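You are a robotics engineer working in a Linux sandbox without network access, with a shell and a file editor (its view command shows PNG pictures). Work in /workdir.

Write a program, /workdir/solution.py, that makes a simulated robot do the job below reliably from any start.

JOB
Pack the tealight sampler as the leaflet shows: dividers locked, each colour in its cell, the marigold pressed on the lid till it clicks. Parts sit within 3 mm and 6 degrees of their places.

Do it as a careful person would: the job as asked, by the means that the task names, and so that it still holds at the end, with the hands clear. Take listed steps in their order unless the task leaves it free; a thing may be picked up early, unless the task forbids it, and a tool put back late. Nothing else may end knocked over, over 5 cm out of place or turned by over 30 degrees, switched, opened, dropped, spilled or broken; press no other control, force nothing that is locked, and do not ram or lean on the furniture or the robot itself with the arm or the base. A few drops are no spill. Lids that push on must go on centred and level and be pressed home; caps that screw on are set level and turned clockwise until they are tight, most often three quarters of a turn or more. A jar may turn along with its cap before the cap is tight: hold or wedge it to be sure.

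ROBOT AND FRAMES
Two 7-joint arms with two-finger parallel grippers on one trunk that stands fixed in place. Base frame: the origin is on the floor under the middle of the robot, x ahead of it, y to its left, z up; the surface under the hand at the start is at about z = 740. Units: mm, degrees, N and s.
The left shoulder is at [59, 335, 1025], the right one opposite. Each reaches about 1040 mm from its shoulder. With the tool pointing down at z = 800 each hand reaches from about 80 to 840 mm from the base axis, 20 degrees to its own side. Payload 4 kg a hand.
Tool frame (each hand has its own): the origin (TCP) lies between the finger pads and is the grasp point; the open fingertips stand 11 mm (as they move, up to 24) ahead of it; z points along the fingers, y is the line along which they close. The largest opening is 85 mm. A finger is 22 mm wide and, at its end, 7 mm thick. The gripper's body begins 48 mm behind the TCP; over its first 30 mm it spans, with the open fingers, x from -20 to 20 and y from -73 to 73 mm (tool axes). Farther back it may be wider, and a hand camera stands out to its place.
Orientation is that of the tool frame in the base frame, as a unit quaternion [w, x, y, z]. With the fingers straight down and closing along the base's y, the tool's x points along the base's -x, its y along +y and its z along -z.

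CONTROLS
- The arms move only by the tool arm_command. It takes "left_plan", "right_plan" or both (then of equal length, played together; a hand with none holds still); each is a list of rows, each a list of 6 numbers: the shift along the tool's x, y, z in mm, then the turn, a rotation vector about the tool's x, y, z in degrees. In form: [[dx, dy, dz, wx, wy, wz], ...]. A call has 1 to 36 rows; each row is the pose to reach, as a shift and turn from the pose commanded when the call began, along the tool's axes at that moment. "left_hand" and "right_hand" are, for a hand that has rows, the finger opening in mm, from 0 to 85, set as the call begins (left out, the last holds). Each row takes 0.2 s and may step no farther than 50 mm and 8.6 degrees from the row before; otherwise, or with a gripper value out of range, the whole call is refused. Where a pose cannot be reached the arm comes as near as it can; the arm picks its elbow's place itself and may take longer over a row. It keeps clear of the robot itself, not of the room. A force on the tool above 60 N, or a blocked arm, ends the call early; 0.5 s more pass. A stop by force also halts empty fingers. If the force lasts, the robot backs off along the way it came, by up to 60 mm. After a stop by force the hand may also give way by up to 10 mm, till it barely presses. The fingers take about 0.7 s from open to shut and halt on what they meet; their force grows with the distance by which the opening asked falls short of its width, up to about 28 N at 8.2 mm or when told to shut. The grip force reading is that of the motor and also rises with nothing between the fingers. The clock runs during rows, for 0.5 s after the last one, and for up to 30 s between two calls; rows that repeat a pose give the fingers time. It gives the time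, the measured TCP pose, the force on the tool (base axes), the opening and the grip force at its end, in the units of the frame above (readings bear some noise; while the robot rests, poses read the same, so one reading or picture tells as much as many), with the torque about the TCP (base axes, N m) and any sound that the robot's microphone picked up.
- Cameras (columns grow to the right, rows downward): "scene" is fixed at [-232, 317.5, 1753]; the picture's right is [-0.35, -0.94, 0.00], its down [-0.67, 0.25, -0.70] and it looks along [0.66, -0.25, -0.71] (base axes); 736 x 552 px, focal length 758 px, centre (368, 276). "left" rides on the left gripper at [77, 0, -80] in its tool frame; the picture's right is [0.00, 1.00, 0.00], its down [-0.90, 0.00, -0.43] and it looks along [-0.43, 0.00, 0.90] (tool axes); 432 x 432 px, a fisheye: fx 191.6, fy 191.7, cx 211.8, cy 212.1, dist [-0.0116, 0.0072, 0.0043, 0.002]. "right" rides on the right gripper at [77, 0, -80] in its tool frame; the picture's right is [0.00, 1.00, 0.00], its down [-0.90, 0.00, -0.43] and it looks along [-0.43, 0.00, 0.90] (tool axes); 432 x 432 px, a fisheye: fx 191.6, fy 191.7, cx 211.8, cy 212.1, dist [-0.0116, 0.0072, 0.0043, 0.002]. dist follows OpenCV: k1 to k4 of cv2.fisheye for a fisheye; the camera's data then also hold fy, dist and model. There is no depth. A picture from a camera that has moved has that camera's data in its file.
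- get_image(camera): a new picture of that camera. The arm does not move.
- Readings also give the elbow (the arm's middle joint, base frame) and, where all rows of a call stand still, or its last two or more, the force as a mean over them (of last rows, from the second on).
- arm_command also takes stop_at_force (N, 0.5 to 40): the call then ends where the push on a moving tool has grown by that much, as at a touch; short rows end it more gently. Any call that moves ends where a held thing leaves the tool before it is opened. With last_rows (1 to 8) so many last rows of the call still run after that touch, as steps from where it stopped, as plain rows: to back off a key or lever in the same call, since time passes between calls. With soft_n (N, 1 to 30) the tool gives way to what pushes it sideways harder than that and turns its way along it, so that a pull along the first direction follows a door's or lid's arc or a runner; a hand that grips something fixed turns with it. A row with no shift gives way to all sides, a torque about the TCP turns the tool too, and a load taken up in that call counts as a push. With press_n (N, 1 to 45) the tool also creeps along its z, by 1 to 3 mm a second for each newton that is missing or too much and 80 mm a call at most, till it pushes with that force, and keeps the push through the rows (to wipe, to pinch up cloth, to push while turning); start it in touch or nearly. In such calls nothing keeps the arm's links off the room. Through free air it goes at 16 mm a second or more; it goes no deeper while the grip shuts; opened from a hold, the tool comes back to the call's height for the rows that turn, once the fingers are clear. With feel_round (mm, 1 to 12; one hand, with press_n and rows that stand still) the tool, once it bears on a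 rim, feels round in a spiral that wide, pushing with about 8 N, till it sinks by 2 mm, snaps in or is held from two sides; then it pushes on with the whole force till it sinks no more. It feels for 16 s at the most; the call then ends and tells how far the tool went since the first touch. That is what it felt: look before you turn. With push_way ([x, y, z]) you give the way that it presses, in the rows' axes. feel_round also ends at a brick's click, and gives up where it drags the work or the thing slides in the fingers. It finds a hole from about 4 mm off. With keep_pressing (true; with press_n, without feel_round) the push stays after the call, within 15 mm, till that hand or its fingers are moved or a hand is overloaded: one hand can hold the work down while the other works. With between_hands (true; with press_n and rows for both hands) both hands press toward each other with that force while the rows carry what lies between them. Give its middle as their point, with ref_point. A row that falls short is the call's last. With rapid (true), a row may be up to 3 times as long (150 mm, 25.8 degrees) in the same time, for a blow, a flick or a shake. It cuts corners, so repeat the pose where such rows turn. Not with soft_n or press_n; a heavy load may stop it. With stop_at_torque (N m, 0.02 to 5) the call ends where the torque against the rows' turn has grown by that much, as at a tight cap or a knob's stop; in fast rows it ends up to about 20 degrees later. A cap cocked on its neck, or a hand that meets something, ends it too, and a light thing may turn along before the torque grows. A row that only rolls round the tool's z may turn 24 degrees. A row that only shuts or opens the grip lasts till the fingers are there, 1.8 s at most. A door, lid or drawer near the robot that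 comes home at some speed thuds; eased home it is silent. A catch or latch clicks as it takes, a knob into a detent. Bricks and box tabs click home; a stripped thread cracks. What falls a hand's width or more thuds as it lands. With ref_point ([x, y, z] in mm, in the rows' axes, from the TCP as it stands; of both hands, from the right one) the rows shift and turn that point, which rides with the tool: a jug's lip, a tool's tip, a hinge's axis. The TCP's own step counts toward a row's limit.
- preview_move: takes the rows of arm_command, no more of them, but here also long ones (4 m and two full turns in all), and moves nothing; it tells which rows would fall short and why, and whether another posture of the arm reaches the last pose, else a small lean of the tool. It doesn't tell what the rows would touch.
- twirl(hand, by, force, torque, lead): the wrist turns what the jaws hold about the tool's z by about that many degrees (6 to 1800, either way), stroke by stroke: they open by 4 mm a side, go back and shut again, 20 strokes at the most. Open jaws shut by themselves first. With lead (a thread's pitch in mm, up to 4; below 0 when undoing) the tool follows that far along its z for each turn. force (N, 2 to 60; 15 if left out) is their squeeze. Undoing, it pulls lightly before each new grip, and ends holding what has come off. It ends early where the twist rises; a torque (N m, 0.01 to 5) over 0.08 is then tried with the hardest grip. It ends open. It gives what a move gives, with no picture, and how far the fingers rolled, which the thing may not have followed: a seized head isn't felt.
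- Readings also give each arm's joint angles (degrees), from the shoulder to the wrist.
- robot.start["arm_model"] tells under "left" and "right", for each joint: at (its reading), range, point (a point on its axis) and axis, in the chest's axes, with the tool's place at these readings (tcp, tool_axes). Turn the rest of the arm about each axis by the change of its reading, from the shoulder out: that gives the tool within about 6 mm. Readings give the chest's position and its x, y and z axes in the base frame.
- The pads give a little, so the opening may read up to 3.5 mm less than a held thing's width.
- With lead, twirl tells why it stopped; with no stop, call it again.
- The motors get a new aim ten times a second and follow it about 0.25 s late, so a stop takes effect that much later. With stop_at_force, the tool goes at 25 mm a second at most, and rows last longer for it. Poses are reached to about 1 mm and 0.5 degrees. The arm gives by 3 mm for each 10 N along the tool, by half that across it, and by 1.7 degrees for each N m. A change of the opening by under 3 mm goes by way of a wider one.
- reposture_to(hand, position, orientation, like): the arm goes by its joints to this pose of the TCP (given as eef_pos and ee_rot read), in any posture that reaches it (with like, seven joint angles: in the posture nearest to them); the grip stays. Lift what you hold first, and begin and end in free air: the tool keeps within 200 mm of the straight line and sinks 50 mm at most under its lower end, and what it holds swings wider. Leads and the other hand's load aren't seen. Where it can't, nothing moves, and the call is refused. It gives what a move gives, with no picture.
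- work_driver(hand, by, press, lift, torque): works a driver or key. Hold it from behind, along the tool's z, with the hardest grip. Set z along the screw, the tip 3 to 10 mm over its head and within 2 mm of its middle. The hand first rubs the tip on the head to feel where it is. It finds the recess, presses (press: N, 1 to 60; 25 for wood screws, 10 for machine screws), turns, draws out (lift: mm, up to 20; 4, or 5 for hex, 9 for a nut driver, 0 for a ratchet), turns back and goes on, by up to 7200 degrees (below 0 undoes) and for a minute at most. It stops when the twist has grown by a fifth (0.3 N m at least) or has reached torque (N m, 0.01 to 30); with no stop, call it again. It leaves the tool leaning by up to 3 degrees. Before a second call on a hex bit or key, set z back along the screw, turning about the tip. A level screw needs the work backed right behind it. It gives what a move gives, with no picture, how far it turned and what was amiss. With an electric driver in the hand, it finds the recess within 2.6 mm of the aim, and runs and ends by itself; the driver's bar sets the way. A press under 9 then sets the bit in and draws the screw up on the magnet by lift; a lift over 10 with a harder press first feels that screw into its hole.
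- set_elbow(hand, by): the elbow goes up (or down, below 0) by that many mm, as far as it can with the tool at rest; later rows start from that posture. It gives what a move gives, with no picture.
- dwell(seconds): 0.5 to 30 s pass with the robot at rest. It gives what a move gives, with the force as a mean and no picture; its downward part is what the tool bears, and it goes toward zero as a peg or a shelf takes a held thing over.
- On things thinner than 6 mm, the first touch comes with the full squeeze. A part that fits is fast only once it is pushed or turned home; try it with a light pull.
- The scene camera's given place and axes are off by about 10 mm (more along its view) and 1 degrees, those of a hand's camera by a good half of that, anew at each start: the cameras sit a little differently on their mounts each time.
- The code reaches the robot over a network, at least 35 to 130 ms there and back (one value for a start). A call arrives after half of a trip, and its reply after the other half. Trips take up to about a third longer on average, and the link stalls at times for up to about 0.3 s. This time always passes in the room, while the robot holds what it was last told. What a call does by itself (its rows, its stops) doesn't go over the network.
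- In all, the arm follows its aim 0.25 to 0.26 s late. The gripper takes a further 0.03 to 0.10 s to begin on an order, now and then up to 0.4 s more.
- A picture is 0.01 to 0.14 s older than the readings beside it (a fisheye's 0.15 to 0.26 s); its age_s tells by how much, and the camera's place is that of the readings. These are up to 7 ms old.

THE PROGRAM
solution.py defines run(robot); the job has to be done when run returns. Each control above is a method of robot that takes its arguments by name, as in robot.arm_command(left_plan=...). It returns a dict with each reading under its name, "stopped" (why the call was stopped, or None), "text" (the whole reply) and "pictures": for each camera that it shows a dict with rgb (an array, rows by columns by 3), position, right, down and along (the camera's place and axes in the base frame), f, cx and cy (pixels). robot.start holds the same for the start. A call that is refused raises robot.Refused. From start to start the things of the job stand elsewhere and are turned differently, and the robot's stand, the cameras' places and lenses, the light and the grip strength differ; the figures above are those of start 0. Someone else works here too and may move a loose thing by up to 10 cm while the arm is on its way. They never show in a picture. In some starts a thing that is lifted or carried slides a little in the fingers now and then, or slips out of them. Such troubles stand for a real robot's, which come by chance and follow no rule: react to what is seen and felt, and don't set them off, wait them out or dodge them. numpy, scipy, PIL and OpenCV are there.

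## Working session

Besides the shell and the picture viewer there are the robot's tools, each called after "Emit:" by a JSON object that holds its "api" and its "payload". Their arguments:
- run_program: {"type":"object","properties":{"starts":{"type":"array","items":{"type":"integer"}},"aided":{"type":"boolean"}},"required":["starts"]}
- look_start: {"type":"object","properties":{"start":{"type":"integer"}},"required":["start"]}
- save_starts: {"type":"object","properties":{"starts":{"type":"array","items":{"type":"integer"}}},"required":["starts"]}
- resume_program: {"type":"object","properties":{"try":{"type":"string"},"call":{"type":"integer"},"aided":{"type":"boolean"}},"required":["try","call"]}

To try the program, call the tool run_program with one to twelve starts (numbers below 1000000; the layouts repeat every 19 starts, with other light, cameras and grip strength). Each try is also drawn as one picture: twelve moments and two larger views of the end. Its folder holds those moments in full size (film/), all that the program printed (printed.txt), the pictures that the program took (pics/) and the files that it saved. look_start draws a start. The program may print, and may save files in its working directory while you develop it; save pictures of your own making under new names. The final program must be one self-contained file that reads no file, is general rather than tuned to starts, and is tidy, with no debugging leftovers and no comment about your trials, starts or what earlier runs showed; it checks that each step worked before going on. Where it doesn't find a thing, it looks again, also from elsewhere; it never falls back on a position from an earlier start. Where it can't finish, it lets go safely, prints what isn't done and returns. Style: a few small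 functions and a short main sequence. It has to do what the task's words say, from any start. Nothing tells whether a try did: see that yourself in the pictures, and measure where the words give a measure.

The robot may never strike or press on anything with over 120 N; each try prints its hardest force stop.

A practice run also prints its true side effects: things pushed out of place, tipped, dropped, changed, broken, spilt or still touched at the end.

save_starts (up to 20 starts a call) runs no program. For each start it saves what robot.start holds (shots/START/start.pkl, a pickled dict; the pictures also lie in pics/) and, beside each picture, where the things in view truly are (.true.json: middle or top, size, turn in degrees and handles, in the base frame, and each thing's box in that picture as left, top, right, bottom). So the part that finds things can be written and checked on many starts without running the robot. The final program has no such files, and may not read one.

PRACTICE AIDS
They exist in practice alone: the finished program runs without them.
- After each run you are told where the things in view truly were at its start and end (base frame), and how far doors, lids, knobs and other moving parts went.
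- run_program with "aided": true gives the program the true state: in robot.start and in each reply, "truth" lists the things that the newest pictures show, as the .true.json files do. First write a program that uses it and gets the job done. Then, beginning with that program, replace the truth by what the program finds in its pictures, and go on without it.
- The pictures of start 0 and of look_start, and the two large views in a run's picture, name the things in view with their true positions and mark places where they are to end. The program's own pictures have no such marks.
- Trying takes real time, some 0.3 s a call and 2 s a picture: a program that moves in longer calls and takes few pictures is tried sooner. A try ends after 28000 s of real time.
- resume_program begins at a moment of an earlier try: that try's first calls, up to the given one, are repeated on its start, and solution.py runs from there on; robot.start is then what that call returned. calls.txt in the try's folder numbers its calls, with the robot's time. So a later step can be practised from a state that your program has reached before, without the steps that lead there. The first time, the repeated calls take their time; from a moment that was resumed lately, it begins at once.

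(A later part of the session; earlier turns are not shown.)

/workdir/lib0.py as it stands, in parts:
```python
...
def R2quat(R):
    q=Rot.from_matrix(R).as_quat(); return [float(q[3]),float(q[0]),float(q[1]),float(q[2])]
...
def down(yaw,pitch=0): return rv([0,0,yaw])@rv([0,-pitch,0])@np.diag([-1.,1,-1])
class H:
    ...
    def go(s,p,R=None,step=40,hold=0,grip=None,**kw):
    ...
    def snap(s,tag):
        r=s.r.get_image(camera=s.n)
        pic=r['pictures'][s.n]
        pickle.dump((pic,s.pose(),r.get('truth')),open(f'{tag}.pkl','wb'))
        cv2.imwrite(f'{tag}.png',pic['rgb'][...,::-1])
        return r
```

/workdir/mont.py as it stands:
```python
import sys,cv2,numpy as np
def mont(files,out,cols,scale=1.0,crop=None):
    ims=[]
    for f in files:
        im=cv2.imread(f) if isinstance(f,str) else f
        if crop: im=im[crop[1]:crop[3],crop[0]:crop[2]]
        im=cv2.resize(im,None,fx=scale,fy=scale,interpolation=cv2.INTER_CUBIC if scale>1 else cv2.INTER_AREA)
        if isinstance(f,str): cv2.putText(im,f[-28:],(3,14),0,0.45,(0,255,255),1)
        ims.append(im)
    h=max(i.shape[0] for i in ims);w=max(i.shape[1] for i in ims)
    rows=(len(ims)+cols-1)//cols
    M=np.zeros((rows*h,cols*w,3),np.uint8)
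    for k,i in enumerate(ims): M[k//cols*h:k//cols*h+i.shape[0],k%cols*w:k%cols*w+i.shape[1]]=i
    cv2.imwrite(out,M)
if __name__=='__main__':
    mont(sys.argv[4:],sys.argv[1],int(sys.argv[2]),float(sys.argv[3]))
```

View /workdir/v/a.png

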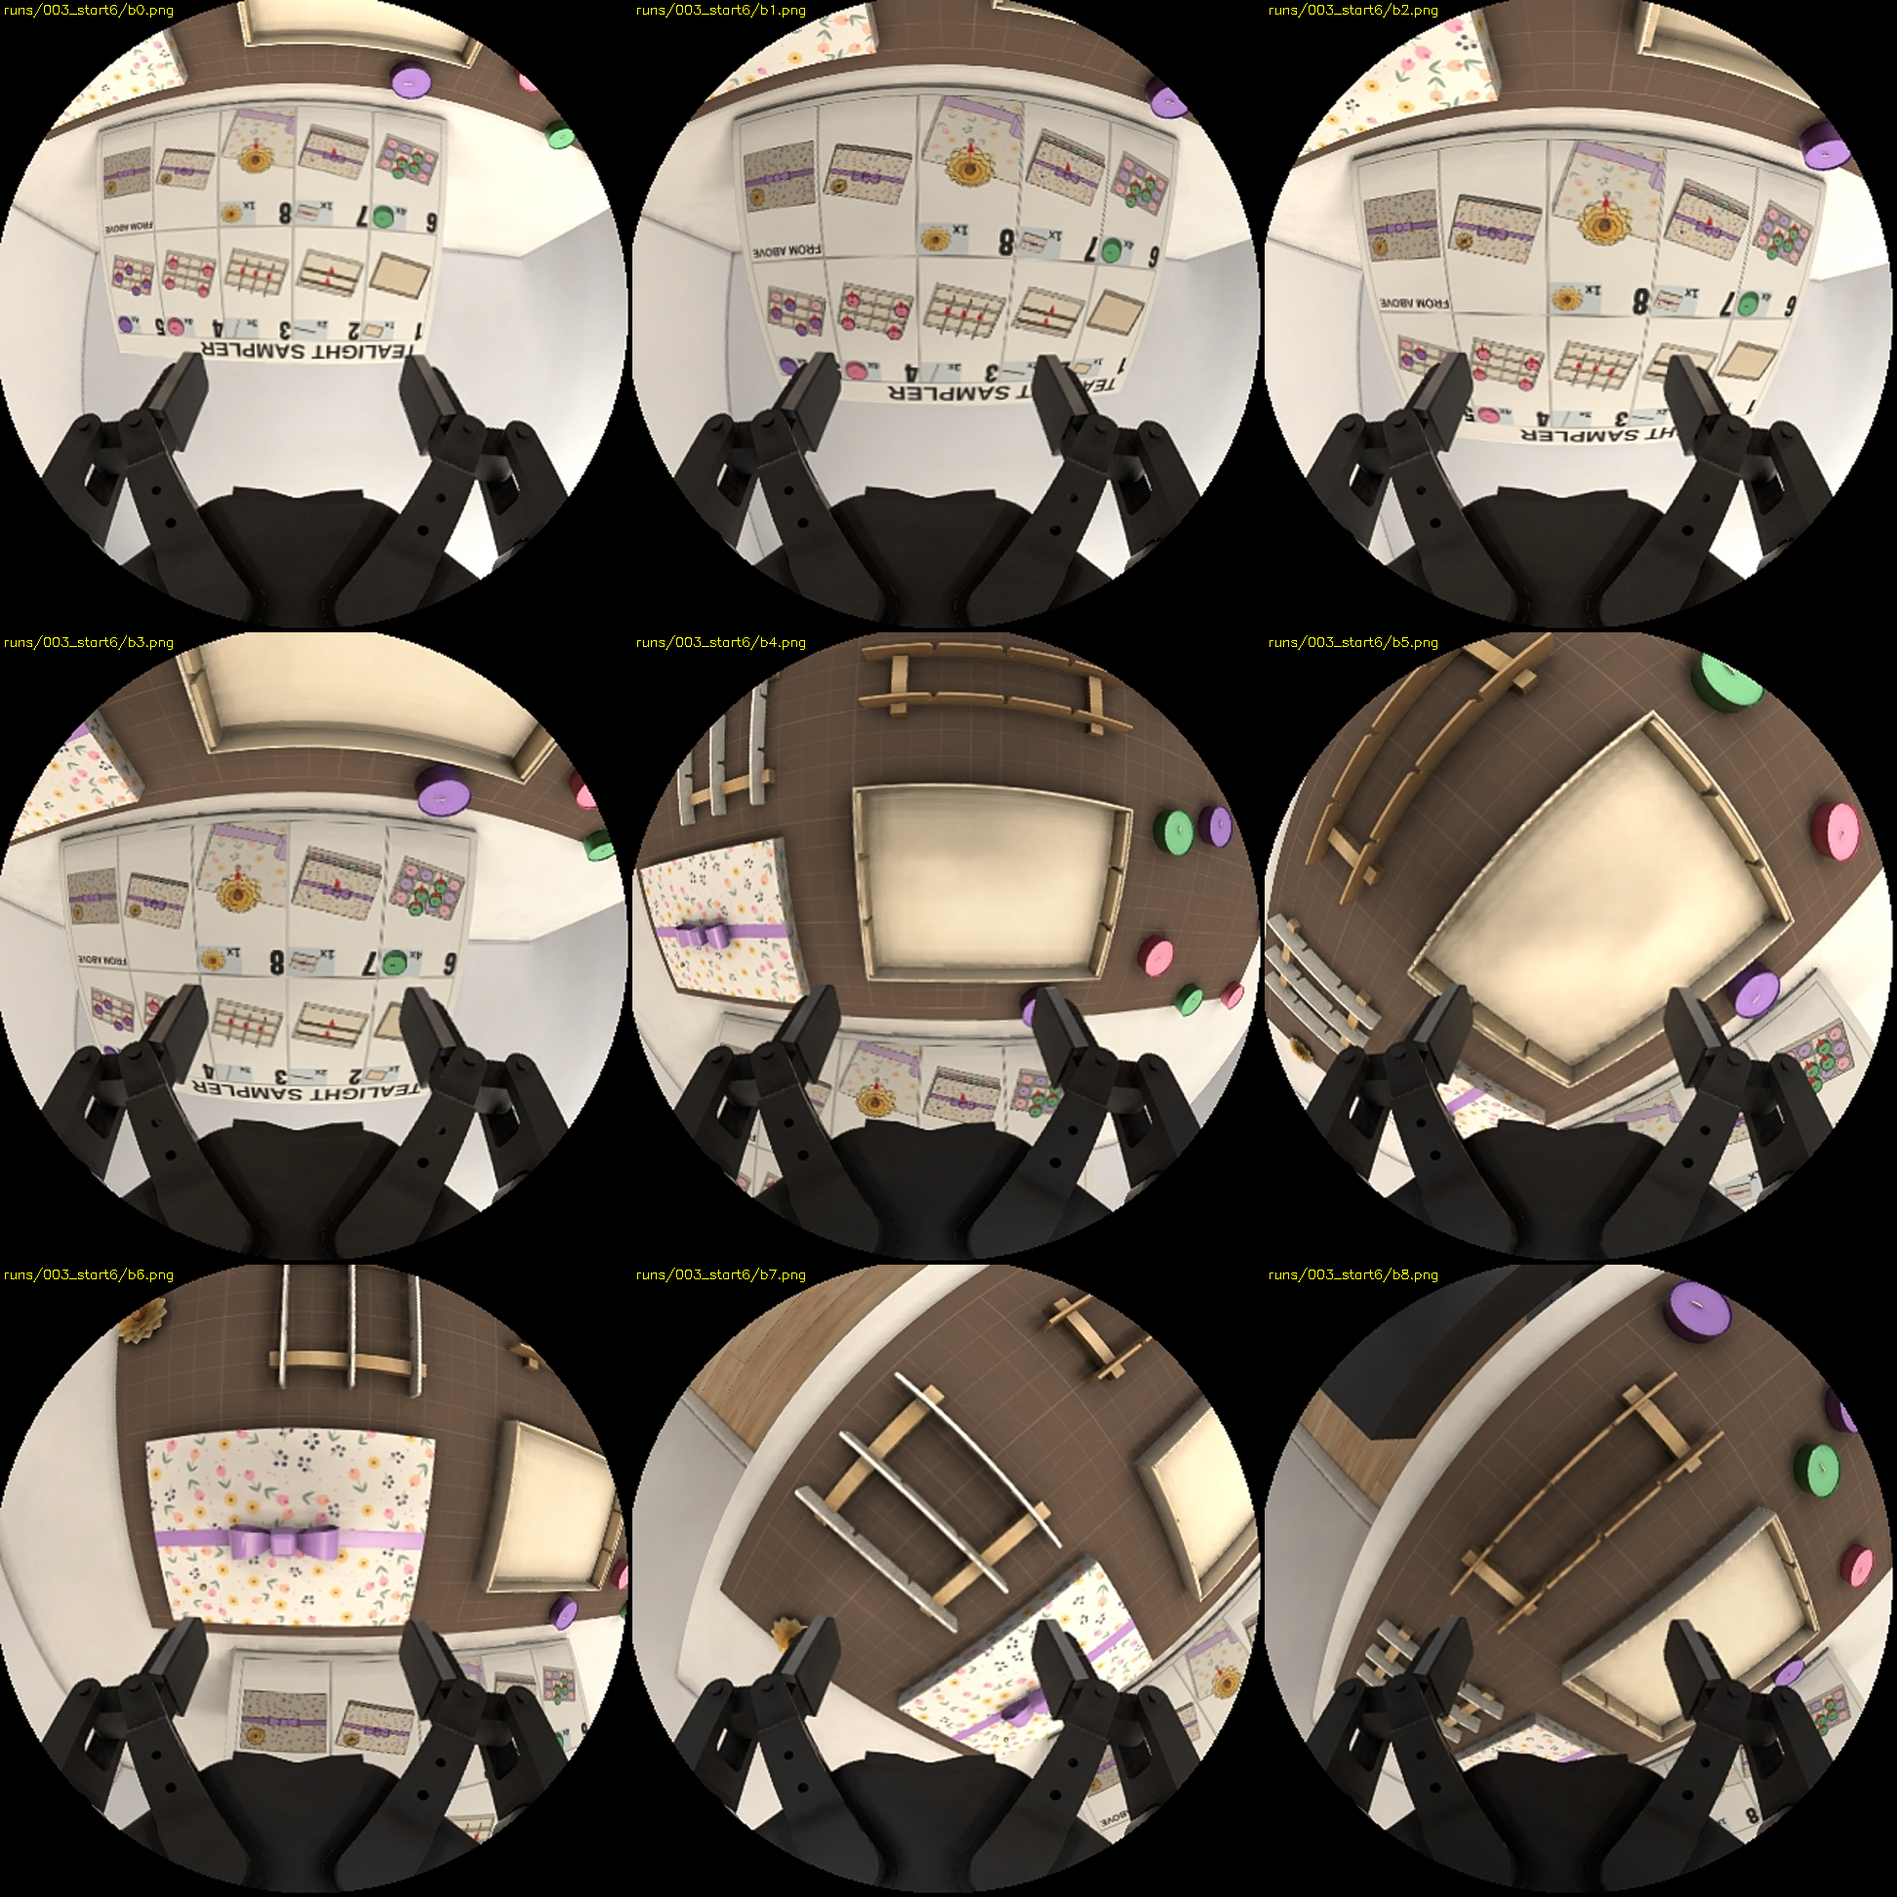

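View /workdir/runs/003_start6/film.png

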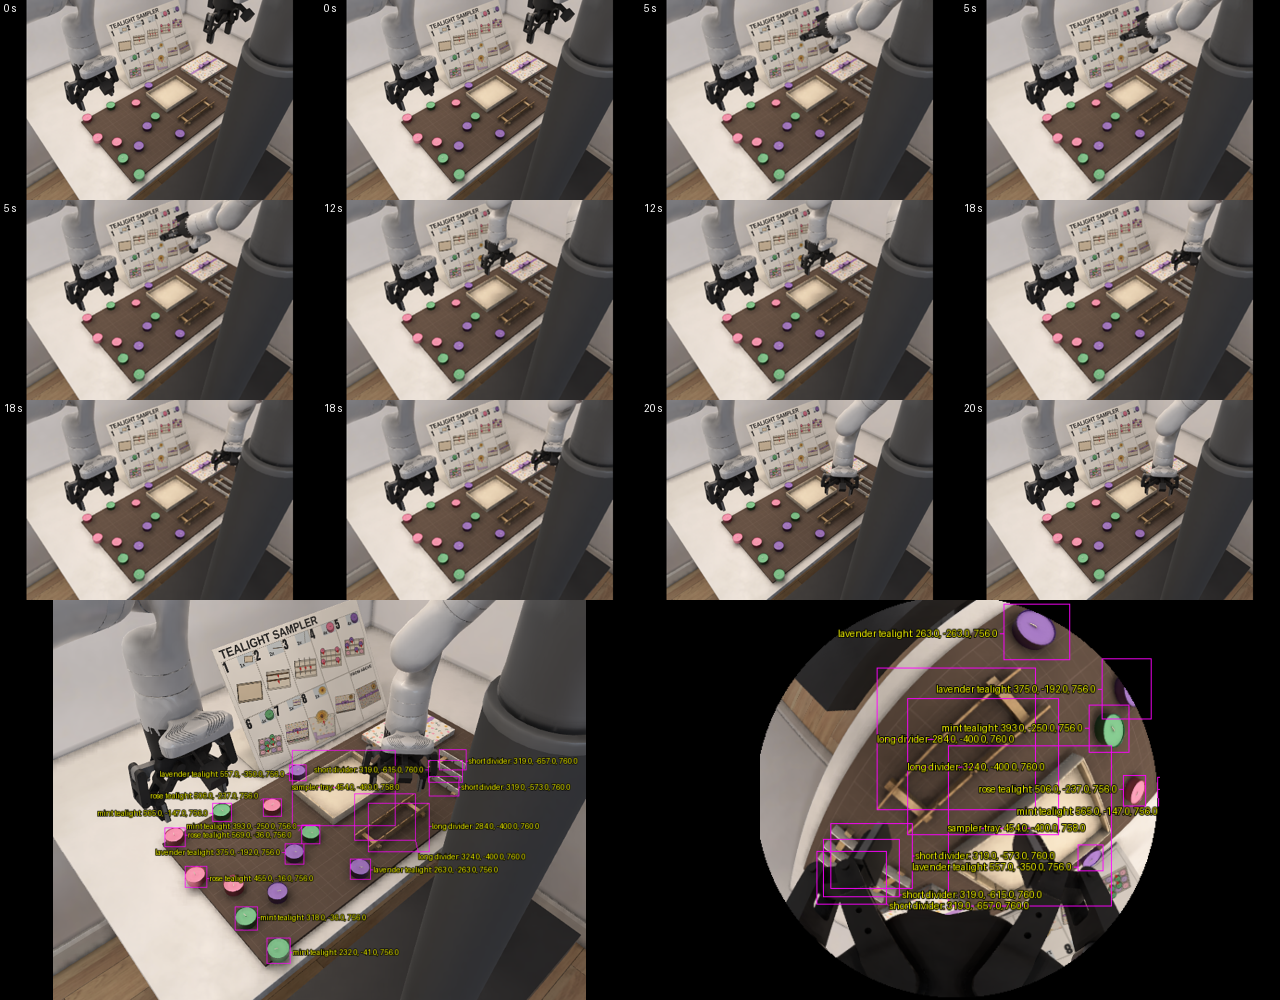

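```bash
cd /workdir; cat lib0.py > solution.py; cat >> solution.py <<'E'
def aim(h,target,yaw,pitch,dist,tag,off=18):
    # put target at dist from the camera, 'off' degrees above the optical axis
    R=down(yaw,pitch); a=np.radians(25.5-off)
    d=np.array([-np.sin(a),0,np.cos(a)])
    p=np.array(target,float)-R@(np.array([77,0,-80.])+dist*d)
    r=h.go(p,R,hold=1); print(tag,np.round(p),r['right_eef_pos'],r['right_joint angles'],r['stopped'],r['clock'])
    h.snap(tag)
def run(robot):
    h=H(robot,'right')
    h.go([380,-430,950],down(-90))
    aim(h,[454,-492,760],-90,30,110,'c0',5)
    aim(h,[454,-492,760],-90,0,125,'c1',10)
    h.go([400,-480,880],down(-90))
    aim(h,[324,-400,760],-90,0,140,'c2',5)
    aim(h,[319,-573,760],-90,30,120,'c3',5)
    h.go([400,-600,900],down(-90))
    aim(h,[484,-650,770],-90,0,150,'c4',5)
    aim(h,[484,-650,770],-45,30,125,'c5',5)
    aim(h,[520,-700,765],-90,0,120,'c6',10)
    h.go([400,-700,900],down(-90))
    aim(h,[315,-780,760],-90,0,150,'c7',10)
    aim(h,[315,-780,760],-90,30,125,'c8',5)
E
cat > vw.py <<'E'
import numpy as np,cv2,pickle
def proj(pic,P):
    Rc=np.array([pic['right'],pic['down'],pic['along']]);q=(P-pic['position'])@Rc.T
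    r=np.hypot(q[...,0],q[...,1])+1e-9
    if 'dist' not in pic: return np.stack([pic['f']*q[...,0]/q[...,2]+pic['cx'],pic['f']*q[...,1]/q[...,2]+pic['cy']],-1)
    t=np.arctan2(r,q[...,2]);k=pic['dist'];t2=t*t
    td=t*(1+t2*(k[0]+t2*(k[1]+t2*(k[2]+t2*k[3]))))
    return np.stack([pic['f']*td*q[...,0]/r+pic['cx'],pic['fy']*td*q[...,1]/r+pic['cy']],-1)
def ortho(pic,c,half,res,ex=(0,-1,0),ey=(-1,0,0)):
    hx,hy=(half,half) if np.isscalar(half) else half
    u=np.arange(-hx,hx,res);v=np.arange(-hy,hy,res)
    P=np.array(c,float)+u[None,:,None]*np.array(ex)+v[:,None,None]*np.array(ey)
    m=proj(pic,P).astype(np.float32)
    return cv2.remap(pic['rgb'],m[...,0],m[...,1],cv2.INTER_CUBIC)[...,::-1].copy()
def load(f): return pickle.load(open(f,'rb'))
E
python3 - <<'E'
from vw import *
p=load('runs/003_start6/b6.pkl')[0]
im=ortho(p,[420,-680,760],200,0.5)
cv2.imwrite('v/a.png',im)
E
```

```text
(no output)
```

View /workdir/v/a.png

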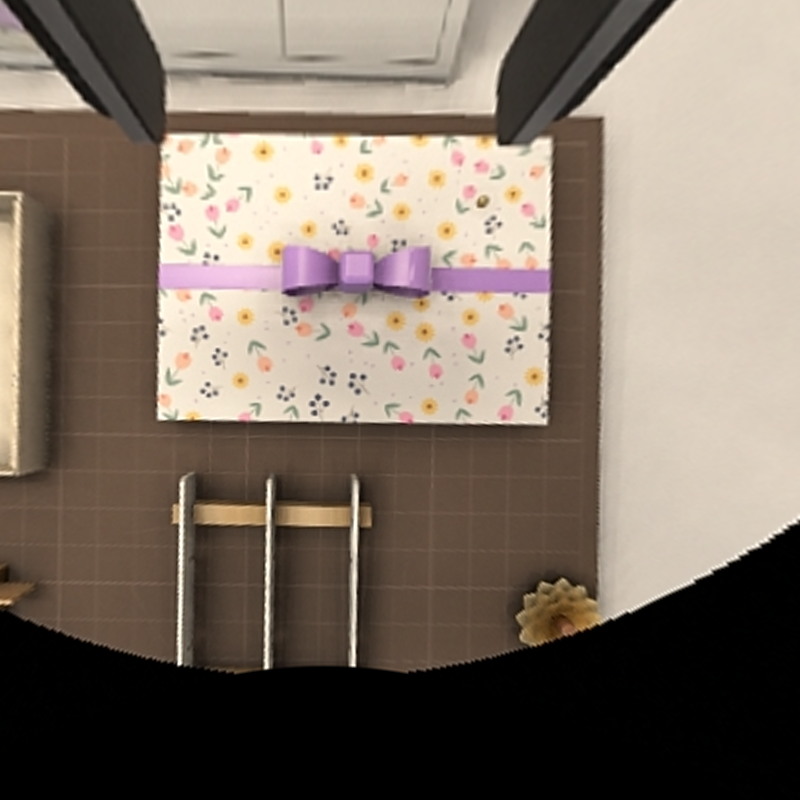

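```bash
cd /workdir; sed -i 's/484,-650,770/480,-657,770/g; s/520,-700,765/519,-721,760/; s/315,-780,760/310,-759,755/g' solution.py
```

```text
(no output)
```

Emit:
{"api": "run_program", "payload": {"starts": [6]}}

```text
start 6: the program ran to its end; ended at 21 s after 22 calls; force stops 0; side effects: none; picture: runs/004_start6/film.png
truly, at the start (base frame, mm): sampler tray middle [454.0, -400.0, 758.0], turned -90.0 degrees; long divider middle [284.0, -400.0, 760.0], turned -90.0 degrees; long divider middle [324.0, -400.0, 760.0], turned -90.0 degrees; short divider middle [319.0, -573.0, 760.0], turned 0.0 degrees; short divider middle [319.0, -615.0, 760.0], turned 0.0 degrees; short divider middle [319.0, -657.0, 760.0], turned 0.0 degrees; rose tealight middle [569.0, -36.0, 756.0], turned -18.0 degrees; lavender tealight middle [375.0, -192.0, 756.0], turned -164.0 degrees; mint tealight middle [565.0, -147.0, 756.0], turned -180.0 degrees; rose tealight middle [506.0, -237.0, 756.0], turned -86.0 degrees; lavender tealight middle [263.0, -263.0, 756.0], turned -164.0 degrees; mint tealight middle [393.0, -250.0, 756.0], turned -177.0 degrees; mint tealight middle [232.0, -41.0, 756.0], turned 62.0 degrees; lavender tealight middle [557.0, -350.0, 756.0], turned -84.0 degrees; rose tealight middle [455.0, -16.0, 756.0], turned -19.0 degrees; mint tealight middle [318.0, -36.0, 756.0], turned -3.0 degrees
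truly, at the end (base frame, mm): sampler tray middle [454.0, -400.0, 758.0], turned -90.0 degrees; long divider middle [284.0, -400.0, 760.0], turned -90.0 degrees; long divider middle [324.0, -400.0, 760.0], turned -90.0 degrees; short divider middle [319.0, -573.0, 760.0], turned 0.0 degrees; short divider middle [319.0, -615.0, 760.0], turned 0.0 degrees; short divider middle [319.0, -657.0, 760.0], turned 0.0 degrees; rose tealight middle [569.0, -36.0, 756.0], turned -18.0 degrees; lavender tealight middle [375.0, -192.0, 756.0], turned -164.0 degrees; mint tealight middle [565.0, -147.0, 756.0], turned -180.0 degrees; rose tealight middle [506.0, -237.0, 756.0], turned -86.0 degrees; lavender tealight middle [263.0, -263.0, 756.0], turned -164.0 degrees; mint tealight middle [393.0, -250.0, 756.0], turned -177.0 degrees; mint tealight middle [232.0, -41.0, 756.0], turned 62.0 degrees; lavender tealight middle [557.0, -350.0, 756.0], turned -84.0 degrees; rose tealight middle [455.0, -16.0, 756.0], turned -19.0 degrees; mint tealight middle [318.0, -36.0, 756.0], turned -3.0 degrees
c0 [ 454. -514.  799.] [419.7, -476.4, 867.3] [-156.7, -99.2, -45.6, 116.8, -78.3, 117.6, -175.5] None 7.3
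c1 [ 454. -536.  800.] [441.6, -515.1, 823.4] [-165.8, -97.4, -57.4, 109.9, -86.6, 117.6, -175.3] None 8.5
c2 [ 324. -428.  811.] [324.3, -428.8, 810.4] [-153.5, -81.2, -70.2, 133.8, -70.0, 98.0, -159.9] None 11.0
c3 [ 319. -587.  806.] [320.0, -587.3, 805.8] [-157.7, -96.6, -67.4, 135.9, -89.8, 83.0, -156.8] None 12.7
c4 [ 480. -681.  831.] [406.7, -603.9, 895.7] [-175.4, -60.5, -88.0, 99.2, -60.6, 86.7, -175.4] None 15.3
c5 [ 487. -664.  819.] [486.5, -665.1, 817.7] [-171.3, -70.9, -94.4, 115.8, -103.0, 64.5, -111.1] None 17.5
c6 [ 519. -766.  796.] [495.2, -688.9, 812.4] [-175.2, -79.2, -86.1, 104.5, -96.5, 75.9, -134.0] None 18.8
c7 [ 310. -796.  820.] [495.1, -688.8, 813.1] [-175.2, -78.3, -87.0, 104.5, -96.0, 74.9, -133.6] None 20.4
c8 [ 310. -769.  804.] [474.3, -696.6, 812.3] [-175.4, -78.0, -87.1, 107.0, -95.8, 73.2, -134.6] None 21.2
```

```bash
cd /workdir; python3 - <<'E'
from vw import *
from mont import mont
ims=[]
for s in range(19):
    S=load(f'shots/{s}/start.pkl')
    row=[]
    for cam in ['scene','right']:
        c=np.array([600,-300,758.]);res=3.5
        im=ortho(S['pictures'][cam],c,(800,500),res)
        def px(x,y): return (int((800-(y-c[1]))/res),int((500-(x-c[0]))/res))
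        for y in (330,-330):
            cv2.circle(im,px(60,y),int(730/res),(0,0,255),1)
        cv2.circle(im,px(60,-330),int(930/res),(255,0,0),1)
        cv2.putText(im,str(s),(5,20),0,0.7,(0,255,255),2)
        ims.append(im)
mont(ims[:20],'v/m1.png',4);mont(ims[20:],'v/m2.png',4)
E
```

```text
(no output)
```

View /workdir/v/m1.png

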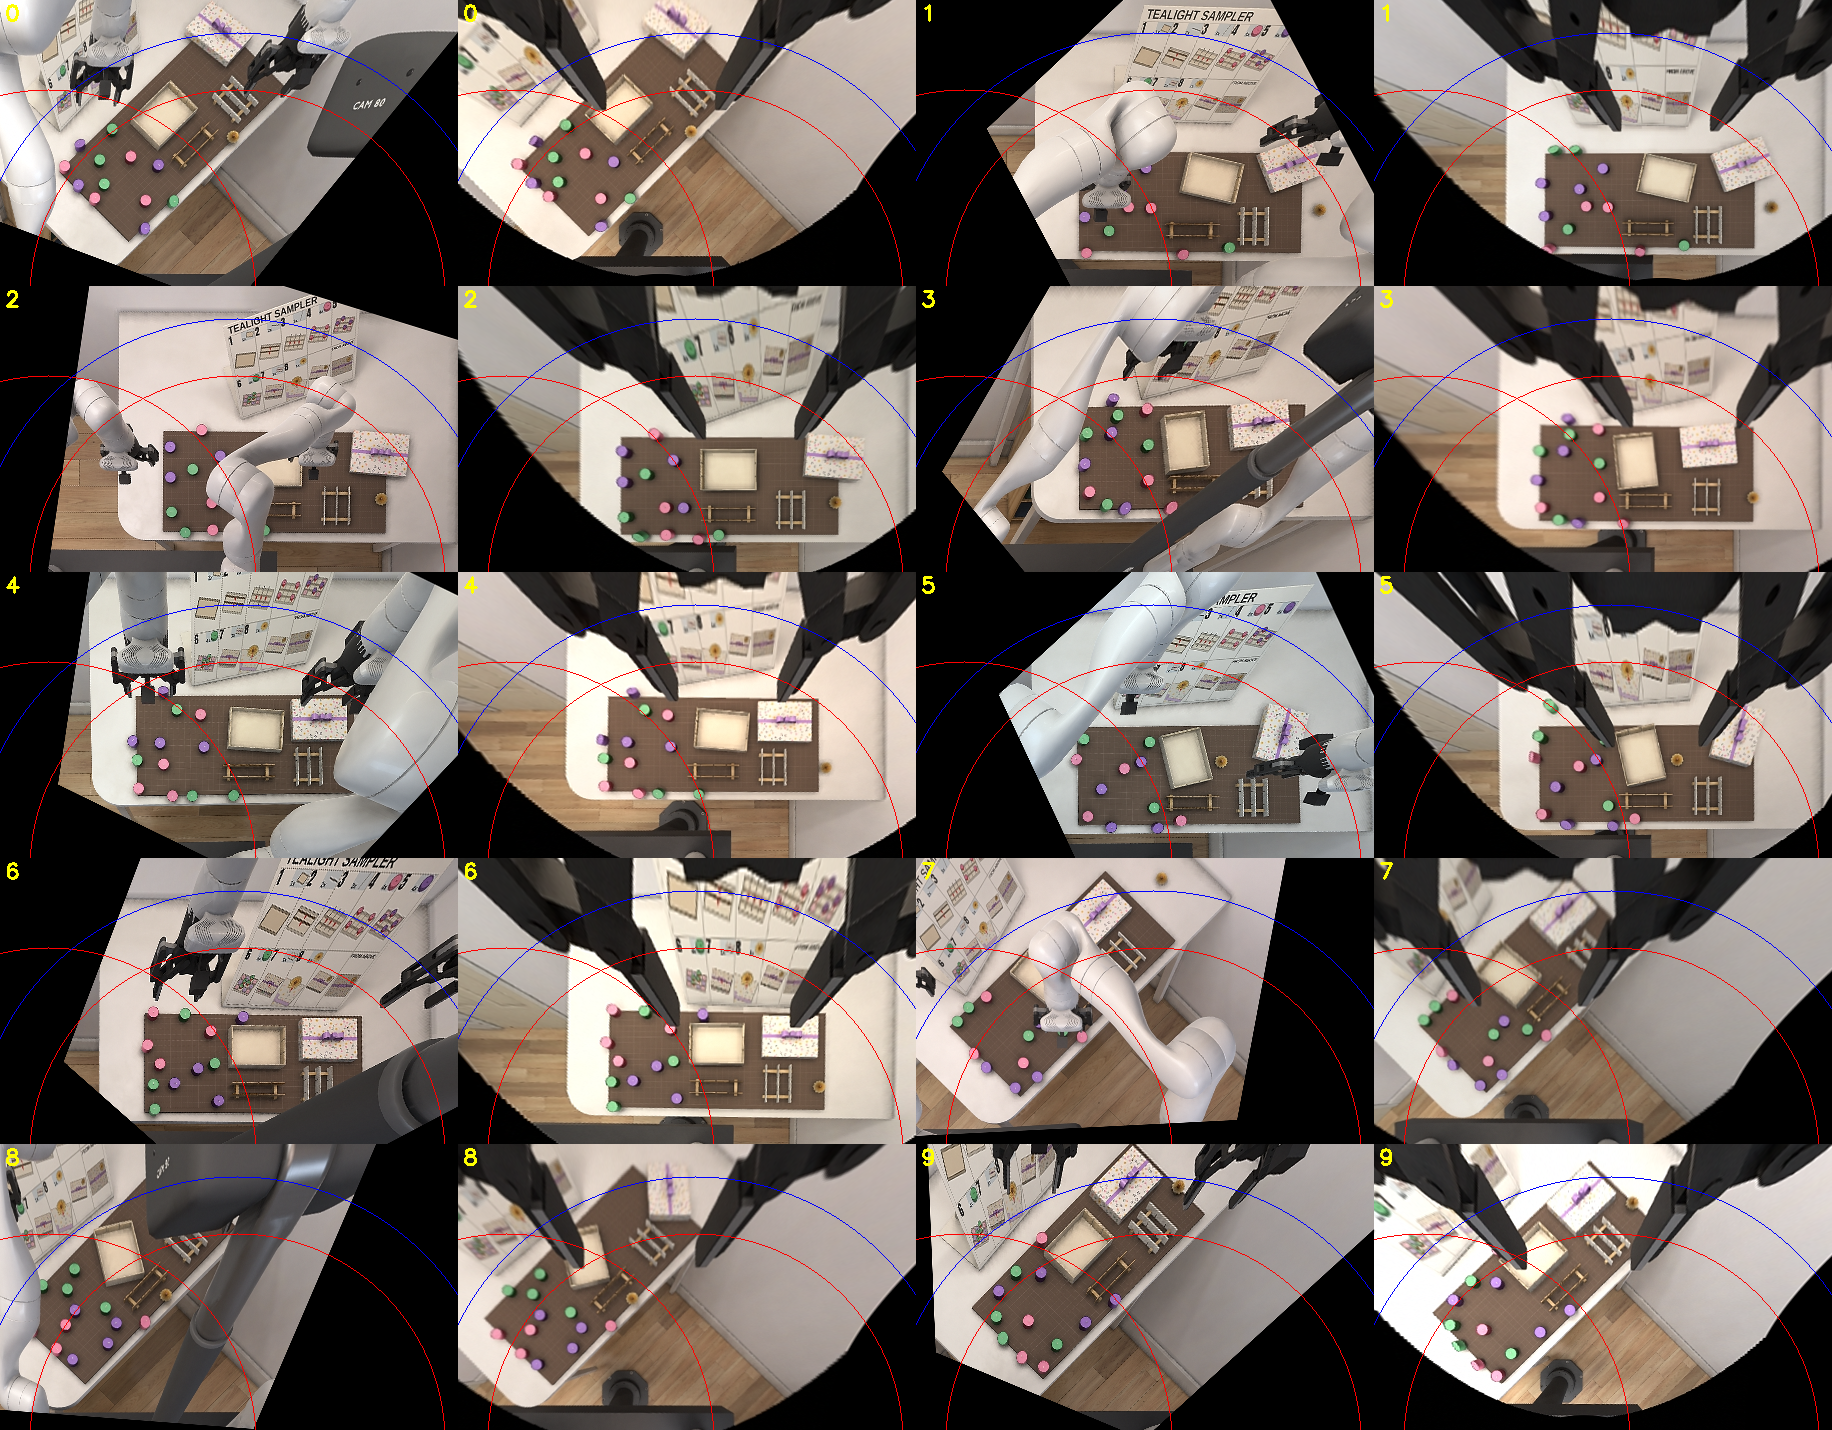

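View /workdir/v/m2.png

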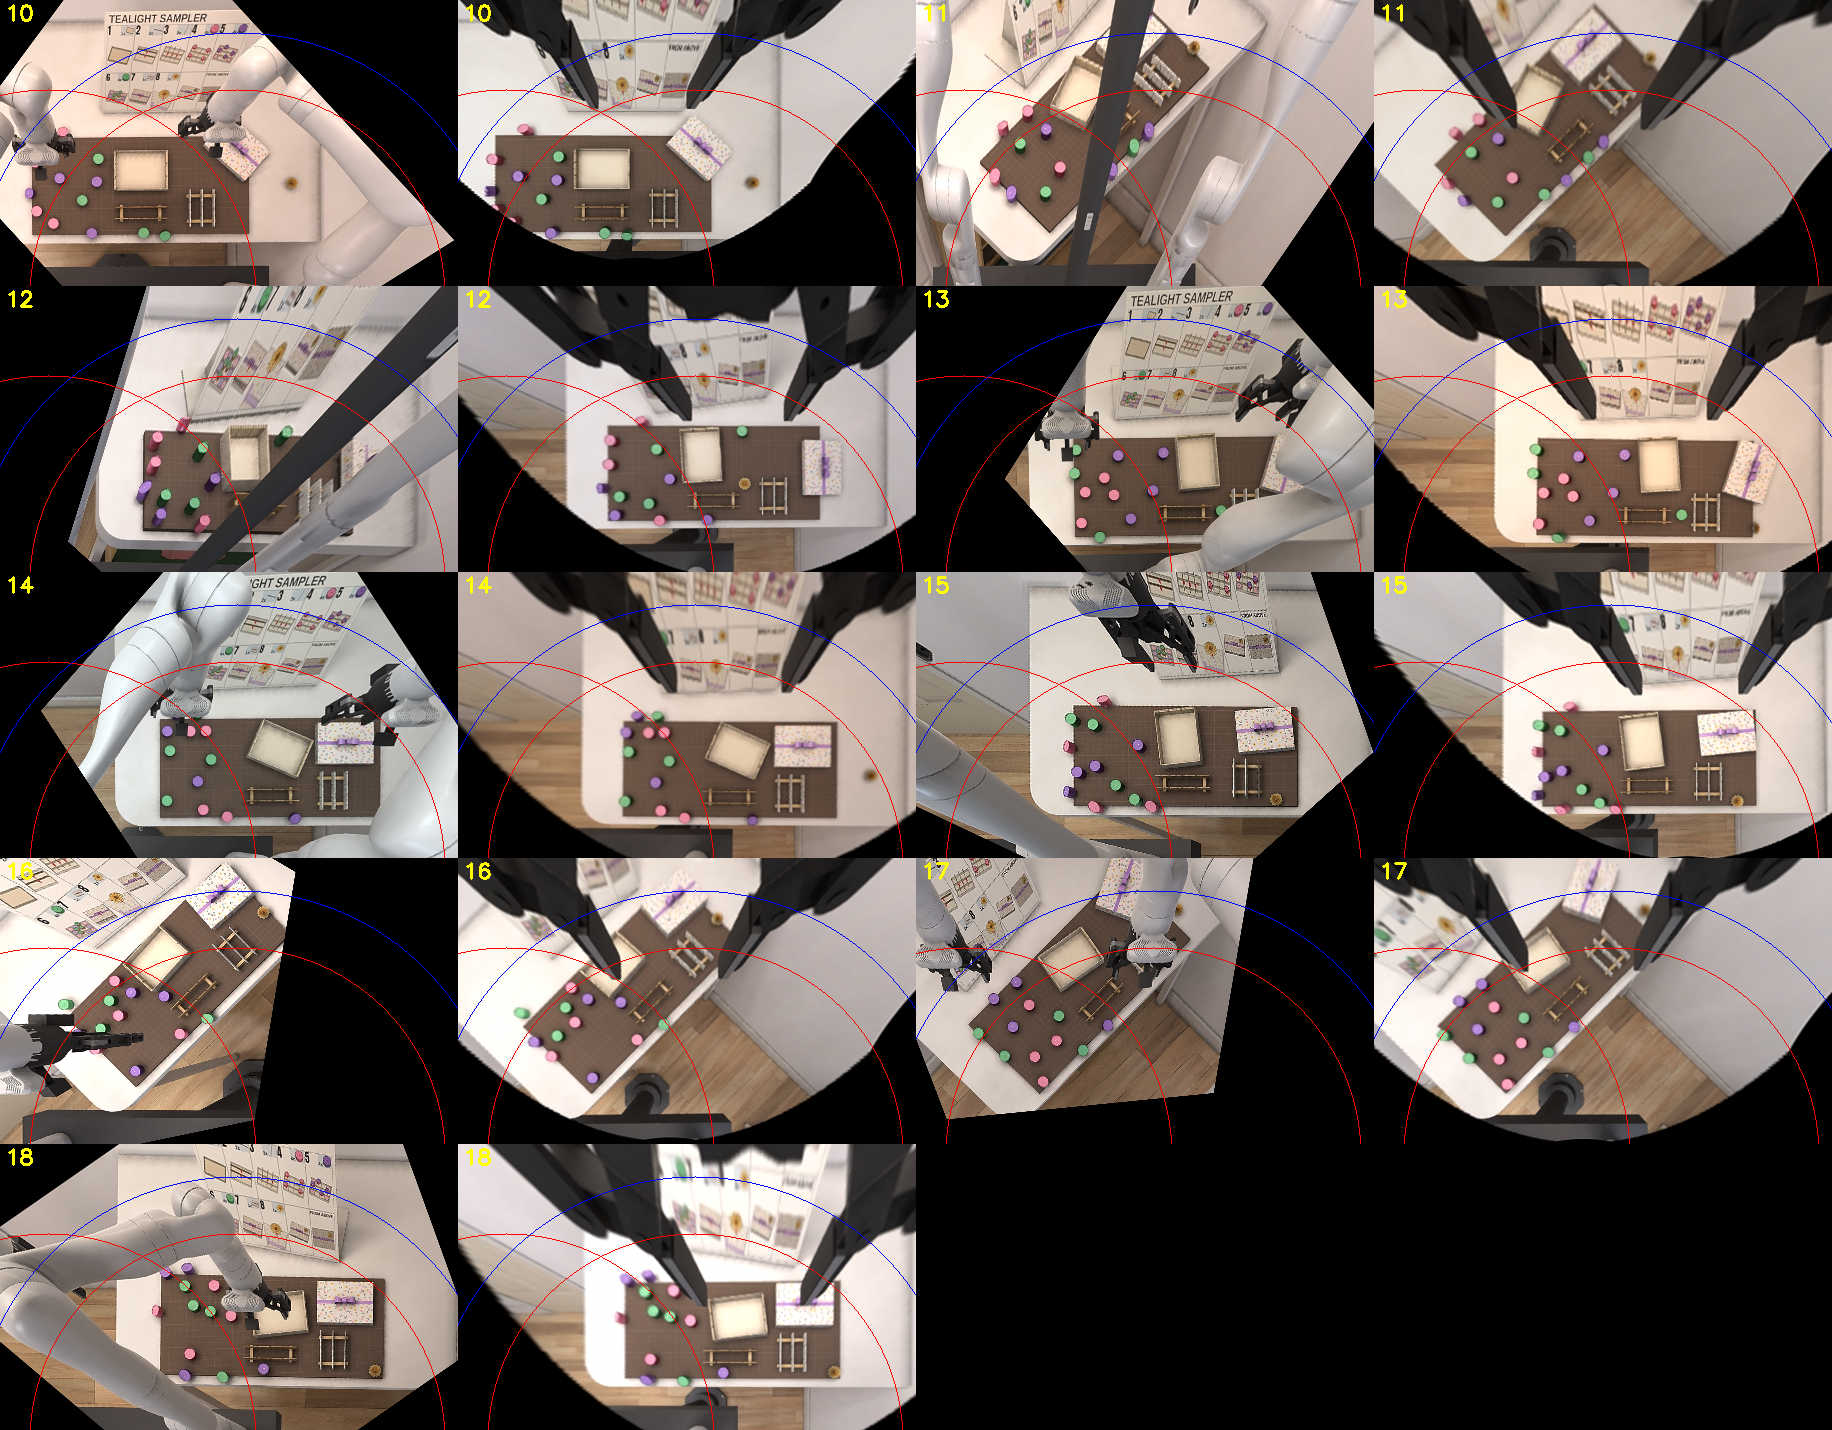

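```bash
cd /workdir; grep -n "dict_keys" runs/003_start6/printed.txt | cut -c280-900 | head -1; cat >> lib0.py <<'E'
class Kin:
    def __init__(s,start,n):
        m=start['arm_model'][n];A=np.array(start['chest axes']).T;c=np.array(start['chest position'])
        s.q0=np.array(m['at']);s.lim=np.array(m['range'])
        s.pt=np.array(m['point'])@A.T+c;s.ax=np.array(m['axis'])@A.T
        s.ax/=np.linalg.norm(s.ax,axis=1)[:,None]
        s.p=A@m['tcp']+c;s.R=Rot.from_matrix(A@np.array(m['tool_axes']).T).as_matrix()
    def fk(s,q):
        R=np.eye(3);t=np.zeros(3);P=[];A=[]
        Rs=Rot.from_rotvec(s.ax*np.radians(q-s.q0)[:,None]).as_matrix()
        for i in range(7):
            P.append(R@s.pt[i]+t);A.append(R@s.ax[i])
            t=t+R@(s.pt[i]-Rs[i]@s.pt[i]);R=R@Rs[i]
        return R@s.p+t,R@s.R,np.array(P),np.array(A)
    def ik(s,p,R,q=None):
        best=None
        for q7 in (-110,0,110):
            q=np.array([0,35,0,80,0,60,q7],float)
            for it in range(60):
                pp,RR,P,A=s.fk(q)
                e=np.r_[p-pp,300*Rot.from_matrix(R@RR.T).as_rotvec(),-300*np.radians(q[2])]
                J=np.vstack([np.cross(A,pp-P).T,300*A.T,300*np.eye(7)[2]])
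                dq=np.degrees(np.linalg.solve(J.T@J+25*np.eye(7),J.T@e))
                q=np.clip(q+dq*min(1,20/max(abs(dq).max(),1e-9)),s.lim[:,0],s.lim[:,1])
                if np.linalg.norm(e)<0.1:break
            if best is None or np.linalg.norm(e)<best[0]:best=(np.linalg.norm(e),q)
        return best
E
cat lib0.py > solution.py; cat >> solution.py <<'E'
def aim(h,target,yaw,pitch,dist,tag,off=18):
    R=down(yaw,pitch); a=np.radians(25.5-off)
    d=np.array([-np.sin(a),0,np.cos(a)])
    p=np.array(target,float)-R@(np.array([77,0,-80.])+dist*d)
    r=h.go(p,R,hold=1); print(tag,np.round(p),r['right_eef_pos'],r['right_joint angles'],r['stopped'],r['clock'],np.round(K.ik(p,R)[1]))
    h.snap(tag)
def run(robot):
    global K
    h=H(robot,'right');K=Kin(robot.start,'right')
    p=np.array([400,-430,950.]);R=down(90)
    e,q=K.ik(p,R);print(e,q)
    h.last=robot.reposture_to(hand='right',position=list(p),orientation=R2quat(R),like=list(q));print(h.last['text'])
    aim(h,[454,-308,760],90,30,110,'c0',5)
    aim(h,[454,-492,760],90,0,125,'c1',30)
    h.go([400,-480,880],down(90))
    aim(h,[324,-400,760],135,0,140,'c2',5)
    aim(h,[319,-573,760],90,0,120,'c3',5)
    h.go([400,-600,900],down(90))
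    aim(h,[480,-657,770],90,0,150,'c4',5)
    aim(h,[480,-657,770],45,35,125,'c5',5)
    aim(h,[519,-721,760],90,0,110,'c6',10)
    h.go([400,-700,900],down(90))
    aim(h,[310,-759,755],90,0,125,'c7',15)
    aim(h,[310,-759,755],90,-50,110,'c8',0)
E
```

```text
rce', 'right_joint angles', 'right_elbow', "right joints allow a turn about the tool's z of", 'chest position', 'chest axes', 'truth', 'pictures']) dict_keys([])
```

Emit:
{"api": "run_program", "payload": {"starts": [6], "aided": true}}

```text
start 6: the program ran to its end; ended at 29 s after 22 calls; force stops 0; side effects: sampler board is still touched; picture: runs/005_start6/film.png
truly, at the start (base frame, mm): sampler tray middle [454.0, -400.0, 758.0], turned -90.0 degrees; long divider middle [284.0, -400.0, 760.0], turned -90.0 degrees; long divider middle [324.0, -400.0, 760.0], turned -90.0 degrees; short divider middle [319.0, -573.0, 760.0], turned 0.0 degrees; short divider middle [319.0, -615.0, 760.0], turned 0.0 degrees; short divider middle [319.0, -657.0, 760.0], turned 0.0 degrees; rose tealight middle [569.0, -36.0, 756.0], turned -18.0 degrees; lavender tealight middle [375.0, -192.0, 756.0], turned -164.0 degrees; mint tealight middle [565.0, -147.0, 756.0], turned -180.0 degrees; rose tealight middle [506.0, -237.0, 756.0], turned -86.0 degrees; lavender tealight middle [263.0, -263.0, 756.0], turned -164.0 degrees; mint tealight middle [393.0, -250.0, 756.0], turned -177.0 degrees; mint tealight middle [232.0, -41.0, 756.0], turned 62.0 degrees; lavender tealight middle [557.0, -350.0, 756.0], turned -84.0 degrees; rose tealight middle [455.0, -16.0, 756.0], turned -19.0 degrees; mint tealight middle [318.0, -36.0, 756.0], turned -3.0 degrees
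truly, at the end (base frame, mm): sampler tray middle [454.0, -400.0, 758.0], turned -90.0 degrees; long divider middle [284.0, -400.0, 760.0], turned -90.0 degrees; long divider middle [324.0, -400.0, 760.0], turned -90.0 degrees; short divider middle [319.0, -573.0, 760.0], turned 0.0 degrees; short divider middle [319.0, -615.0, 760.0], turned 0.0 degrees; short divider middle [319.0, -657.0, 760.0], turned 0.0 degrees; rose tealight middle [569.0, -36.0, 757.0], turned -18.0 degrees; lavender tealight middle [375.0, -192.0, 756.0], turned -164.0 degrees; mint tealight middle [565.0, -147.0, 756.0], turned -180.0 degrees; rose tealight middle [506.0, -237.0, 756.0], turned -86.0 degrees; lavender tealight middle [263.0, -263.0, 756.0], turned -164.0 degrees; mint tealight middle [393.0, -250.0, 756.0], turned -177.0 degrees; mint tealight middle [232.0, -41.0, 756.0], turned 62.0 degrees; lavender tealight middle [557.0, -350.0, 756.0], turned -84.0 degrees; rose tealight middle [455.0, -16.0, 756.0], turned -19.0 degrees; mint tealight middle [318.0, -36.0, 756.0], turned -3.0 degrees
0.00034345534451218175 [-1.66528424e+01  1.28608907e+01  4.37877775e-10  1.11076265e+02
  6.26310932e-04  5.60569824e+01 -7.33680397e+01]
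clock: 4.7
left_eef_pos: [375.8, -17.6, 1023.8]
left_ee_rot: [0.0, 0.0, 1.0, 0.0]
left_force: [-0.4, -0.3, 0.5]
left_ft_torque: [0.01, 0.03, -0.03]
left_finger_gap: 85.1
left_grip_force: 0.1
left_joint angles: [43.2, 23.4, -6.7, 81.1, 2.8, 75.6, 129.9]
left_elbow: [183.0, 220.0, 1408.0]
right_eef_pos: [400.0, -430.2, 949.9]
right_ee_rot: [0.001, -0.707, 0.707, 0.001]
right_force: [0.0, -1.3, -0.1]
right_ft_torque: [-0.01, 0.03, -0.04]
right_finger_gap: 85.2
right_grip_force: 0.0
right_joint angles: [-17.9, 13.0, -1.3, 111.0, 0.1, 56.1, -73.4]
right_elbow: [147.8, -366.7, 1435.2]
chest position: [-0.1, 0.2, 1024.8]
chest axes: [[1.0, 0.0, 0.0], [0.0, 1.0, 0.0], [0.0, 0.0, 1.0]]
c0 [ 454. -286.  799.] [454.0, -286.4, 800.0] [-27.1, 41.0, -16.4, 113.4, -29.9, 38.2, -50.6] None 6.6 [-16.  40.  -0. 114. -43.  44. -38.]
c1 [ 454. -405.  805.] [455.1, -405.9, 804.0] [-5.9, 33.2, 7.8, 113.9, -8.6, 33.5, -70.4] None 8.3 [-11.  33.   0. 114.  -0.  33. -79.]
c2 [ 304. -380.  811.] [304.4, -381.1, 811.3] [-13.5, 20.8, -1.8, 140.2, 2.0, 19.4, -35.1] None 11.7 [-12.  21.   0. 141.  -0.  19. -33.]
c3 [ 319. -538.  792.] [319.1, -538.5, 793.1] [-33.1, 29.5, 8.2, 127.3, -10.4, 23.8, -40.3] None 13.8 [-39.  30.   0. 127.  -0.  23. -51.]
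c4 [ 480. -633.  831.] [478.8, -632.7, 831.2] [-29.5, 41.0, 10.2, 89.3, -8.2, 50.4, -47.8] None 16.6 [-36.  41.  -0.  89.   0.  50. -54.]
c5 [ 484. -653.  819.] [483.3, -653.2, 819.1] [-56.8, 49.6, -0.3, 86.2, -40.5, 59.7, -52.5] None 19.1 [-56.  49.   0.  86. -41.  59. -52.]
c6 [ 519. -673.  786.] [520.0, -673.1, 786.7] [-31.1, 50.9, 10.3, 77.8, -9.8, 52.1, -46.2] None 21.6 [-37.  51.  -0.  77.  -0.  52. -53.]
c7 [ 310. -705.  798.] [308.8, -705.4, 797.9] [-50.0, 38.0, 9.9, 104.7, -10.2, 38.1, -24.0] None 26.4 [-56.  38.  -0. 104.  -0.  38. -34.]
c8 [ 310. -725.  745.] [308.8, -717.8, 762.4] [-2.9, 61.6, 38.9, 135.8, -25.5, -32.0, -48.2] None 28.7 [-33.  57.   0. 133. 129.  56. 169.]
```

```bash
cd /workdir; python3 mont.py v/a.png 3 1.45 runs/005_start6/c?.png
```

```text
(no output)
```

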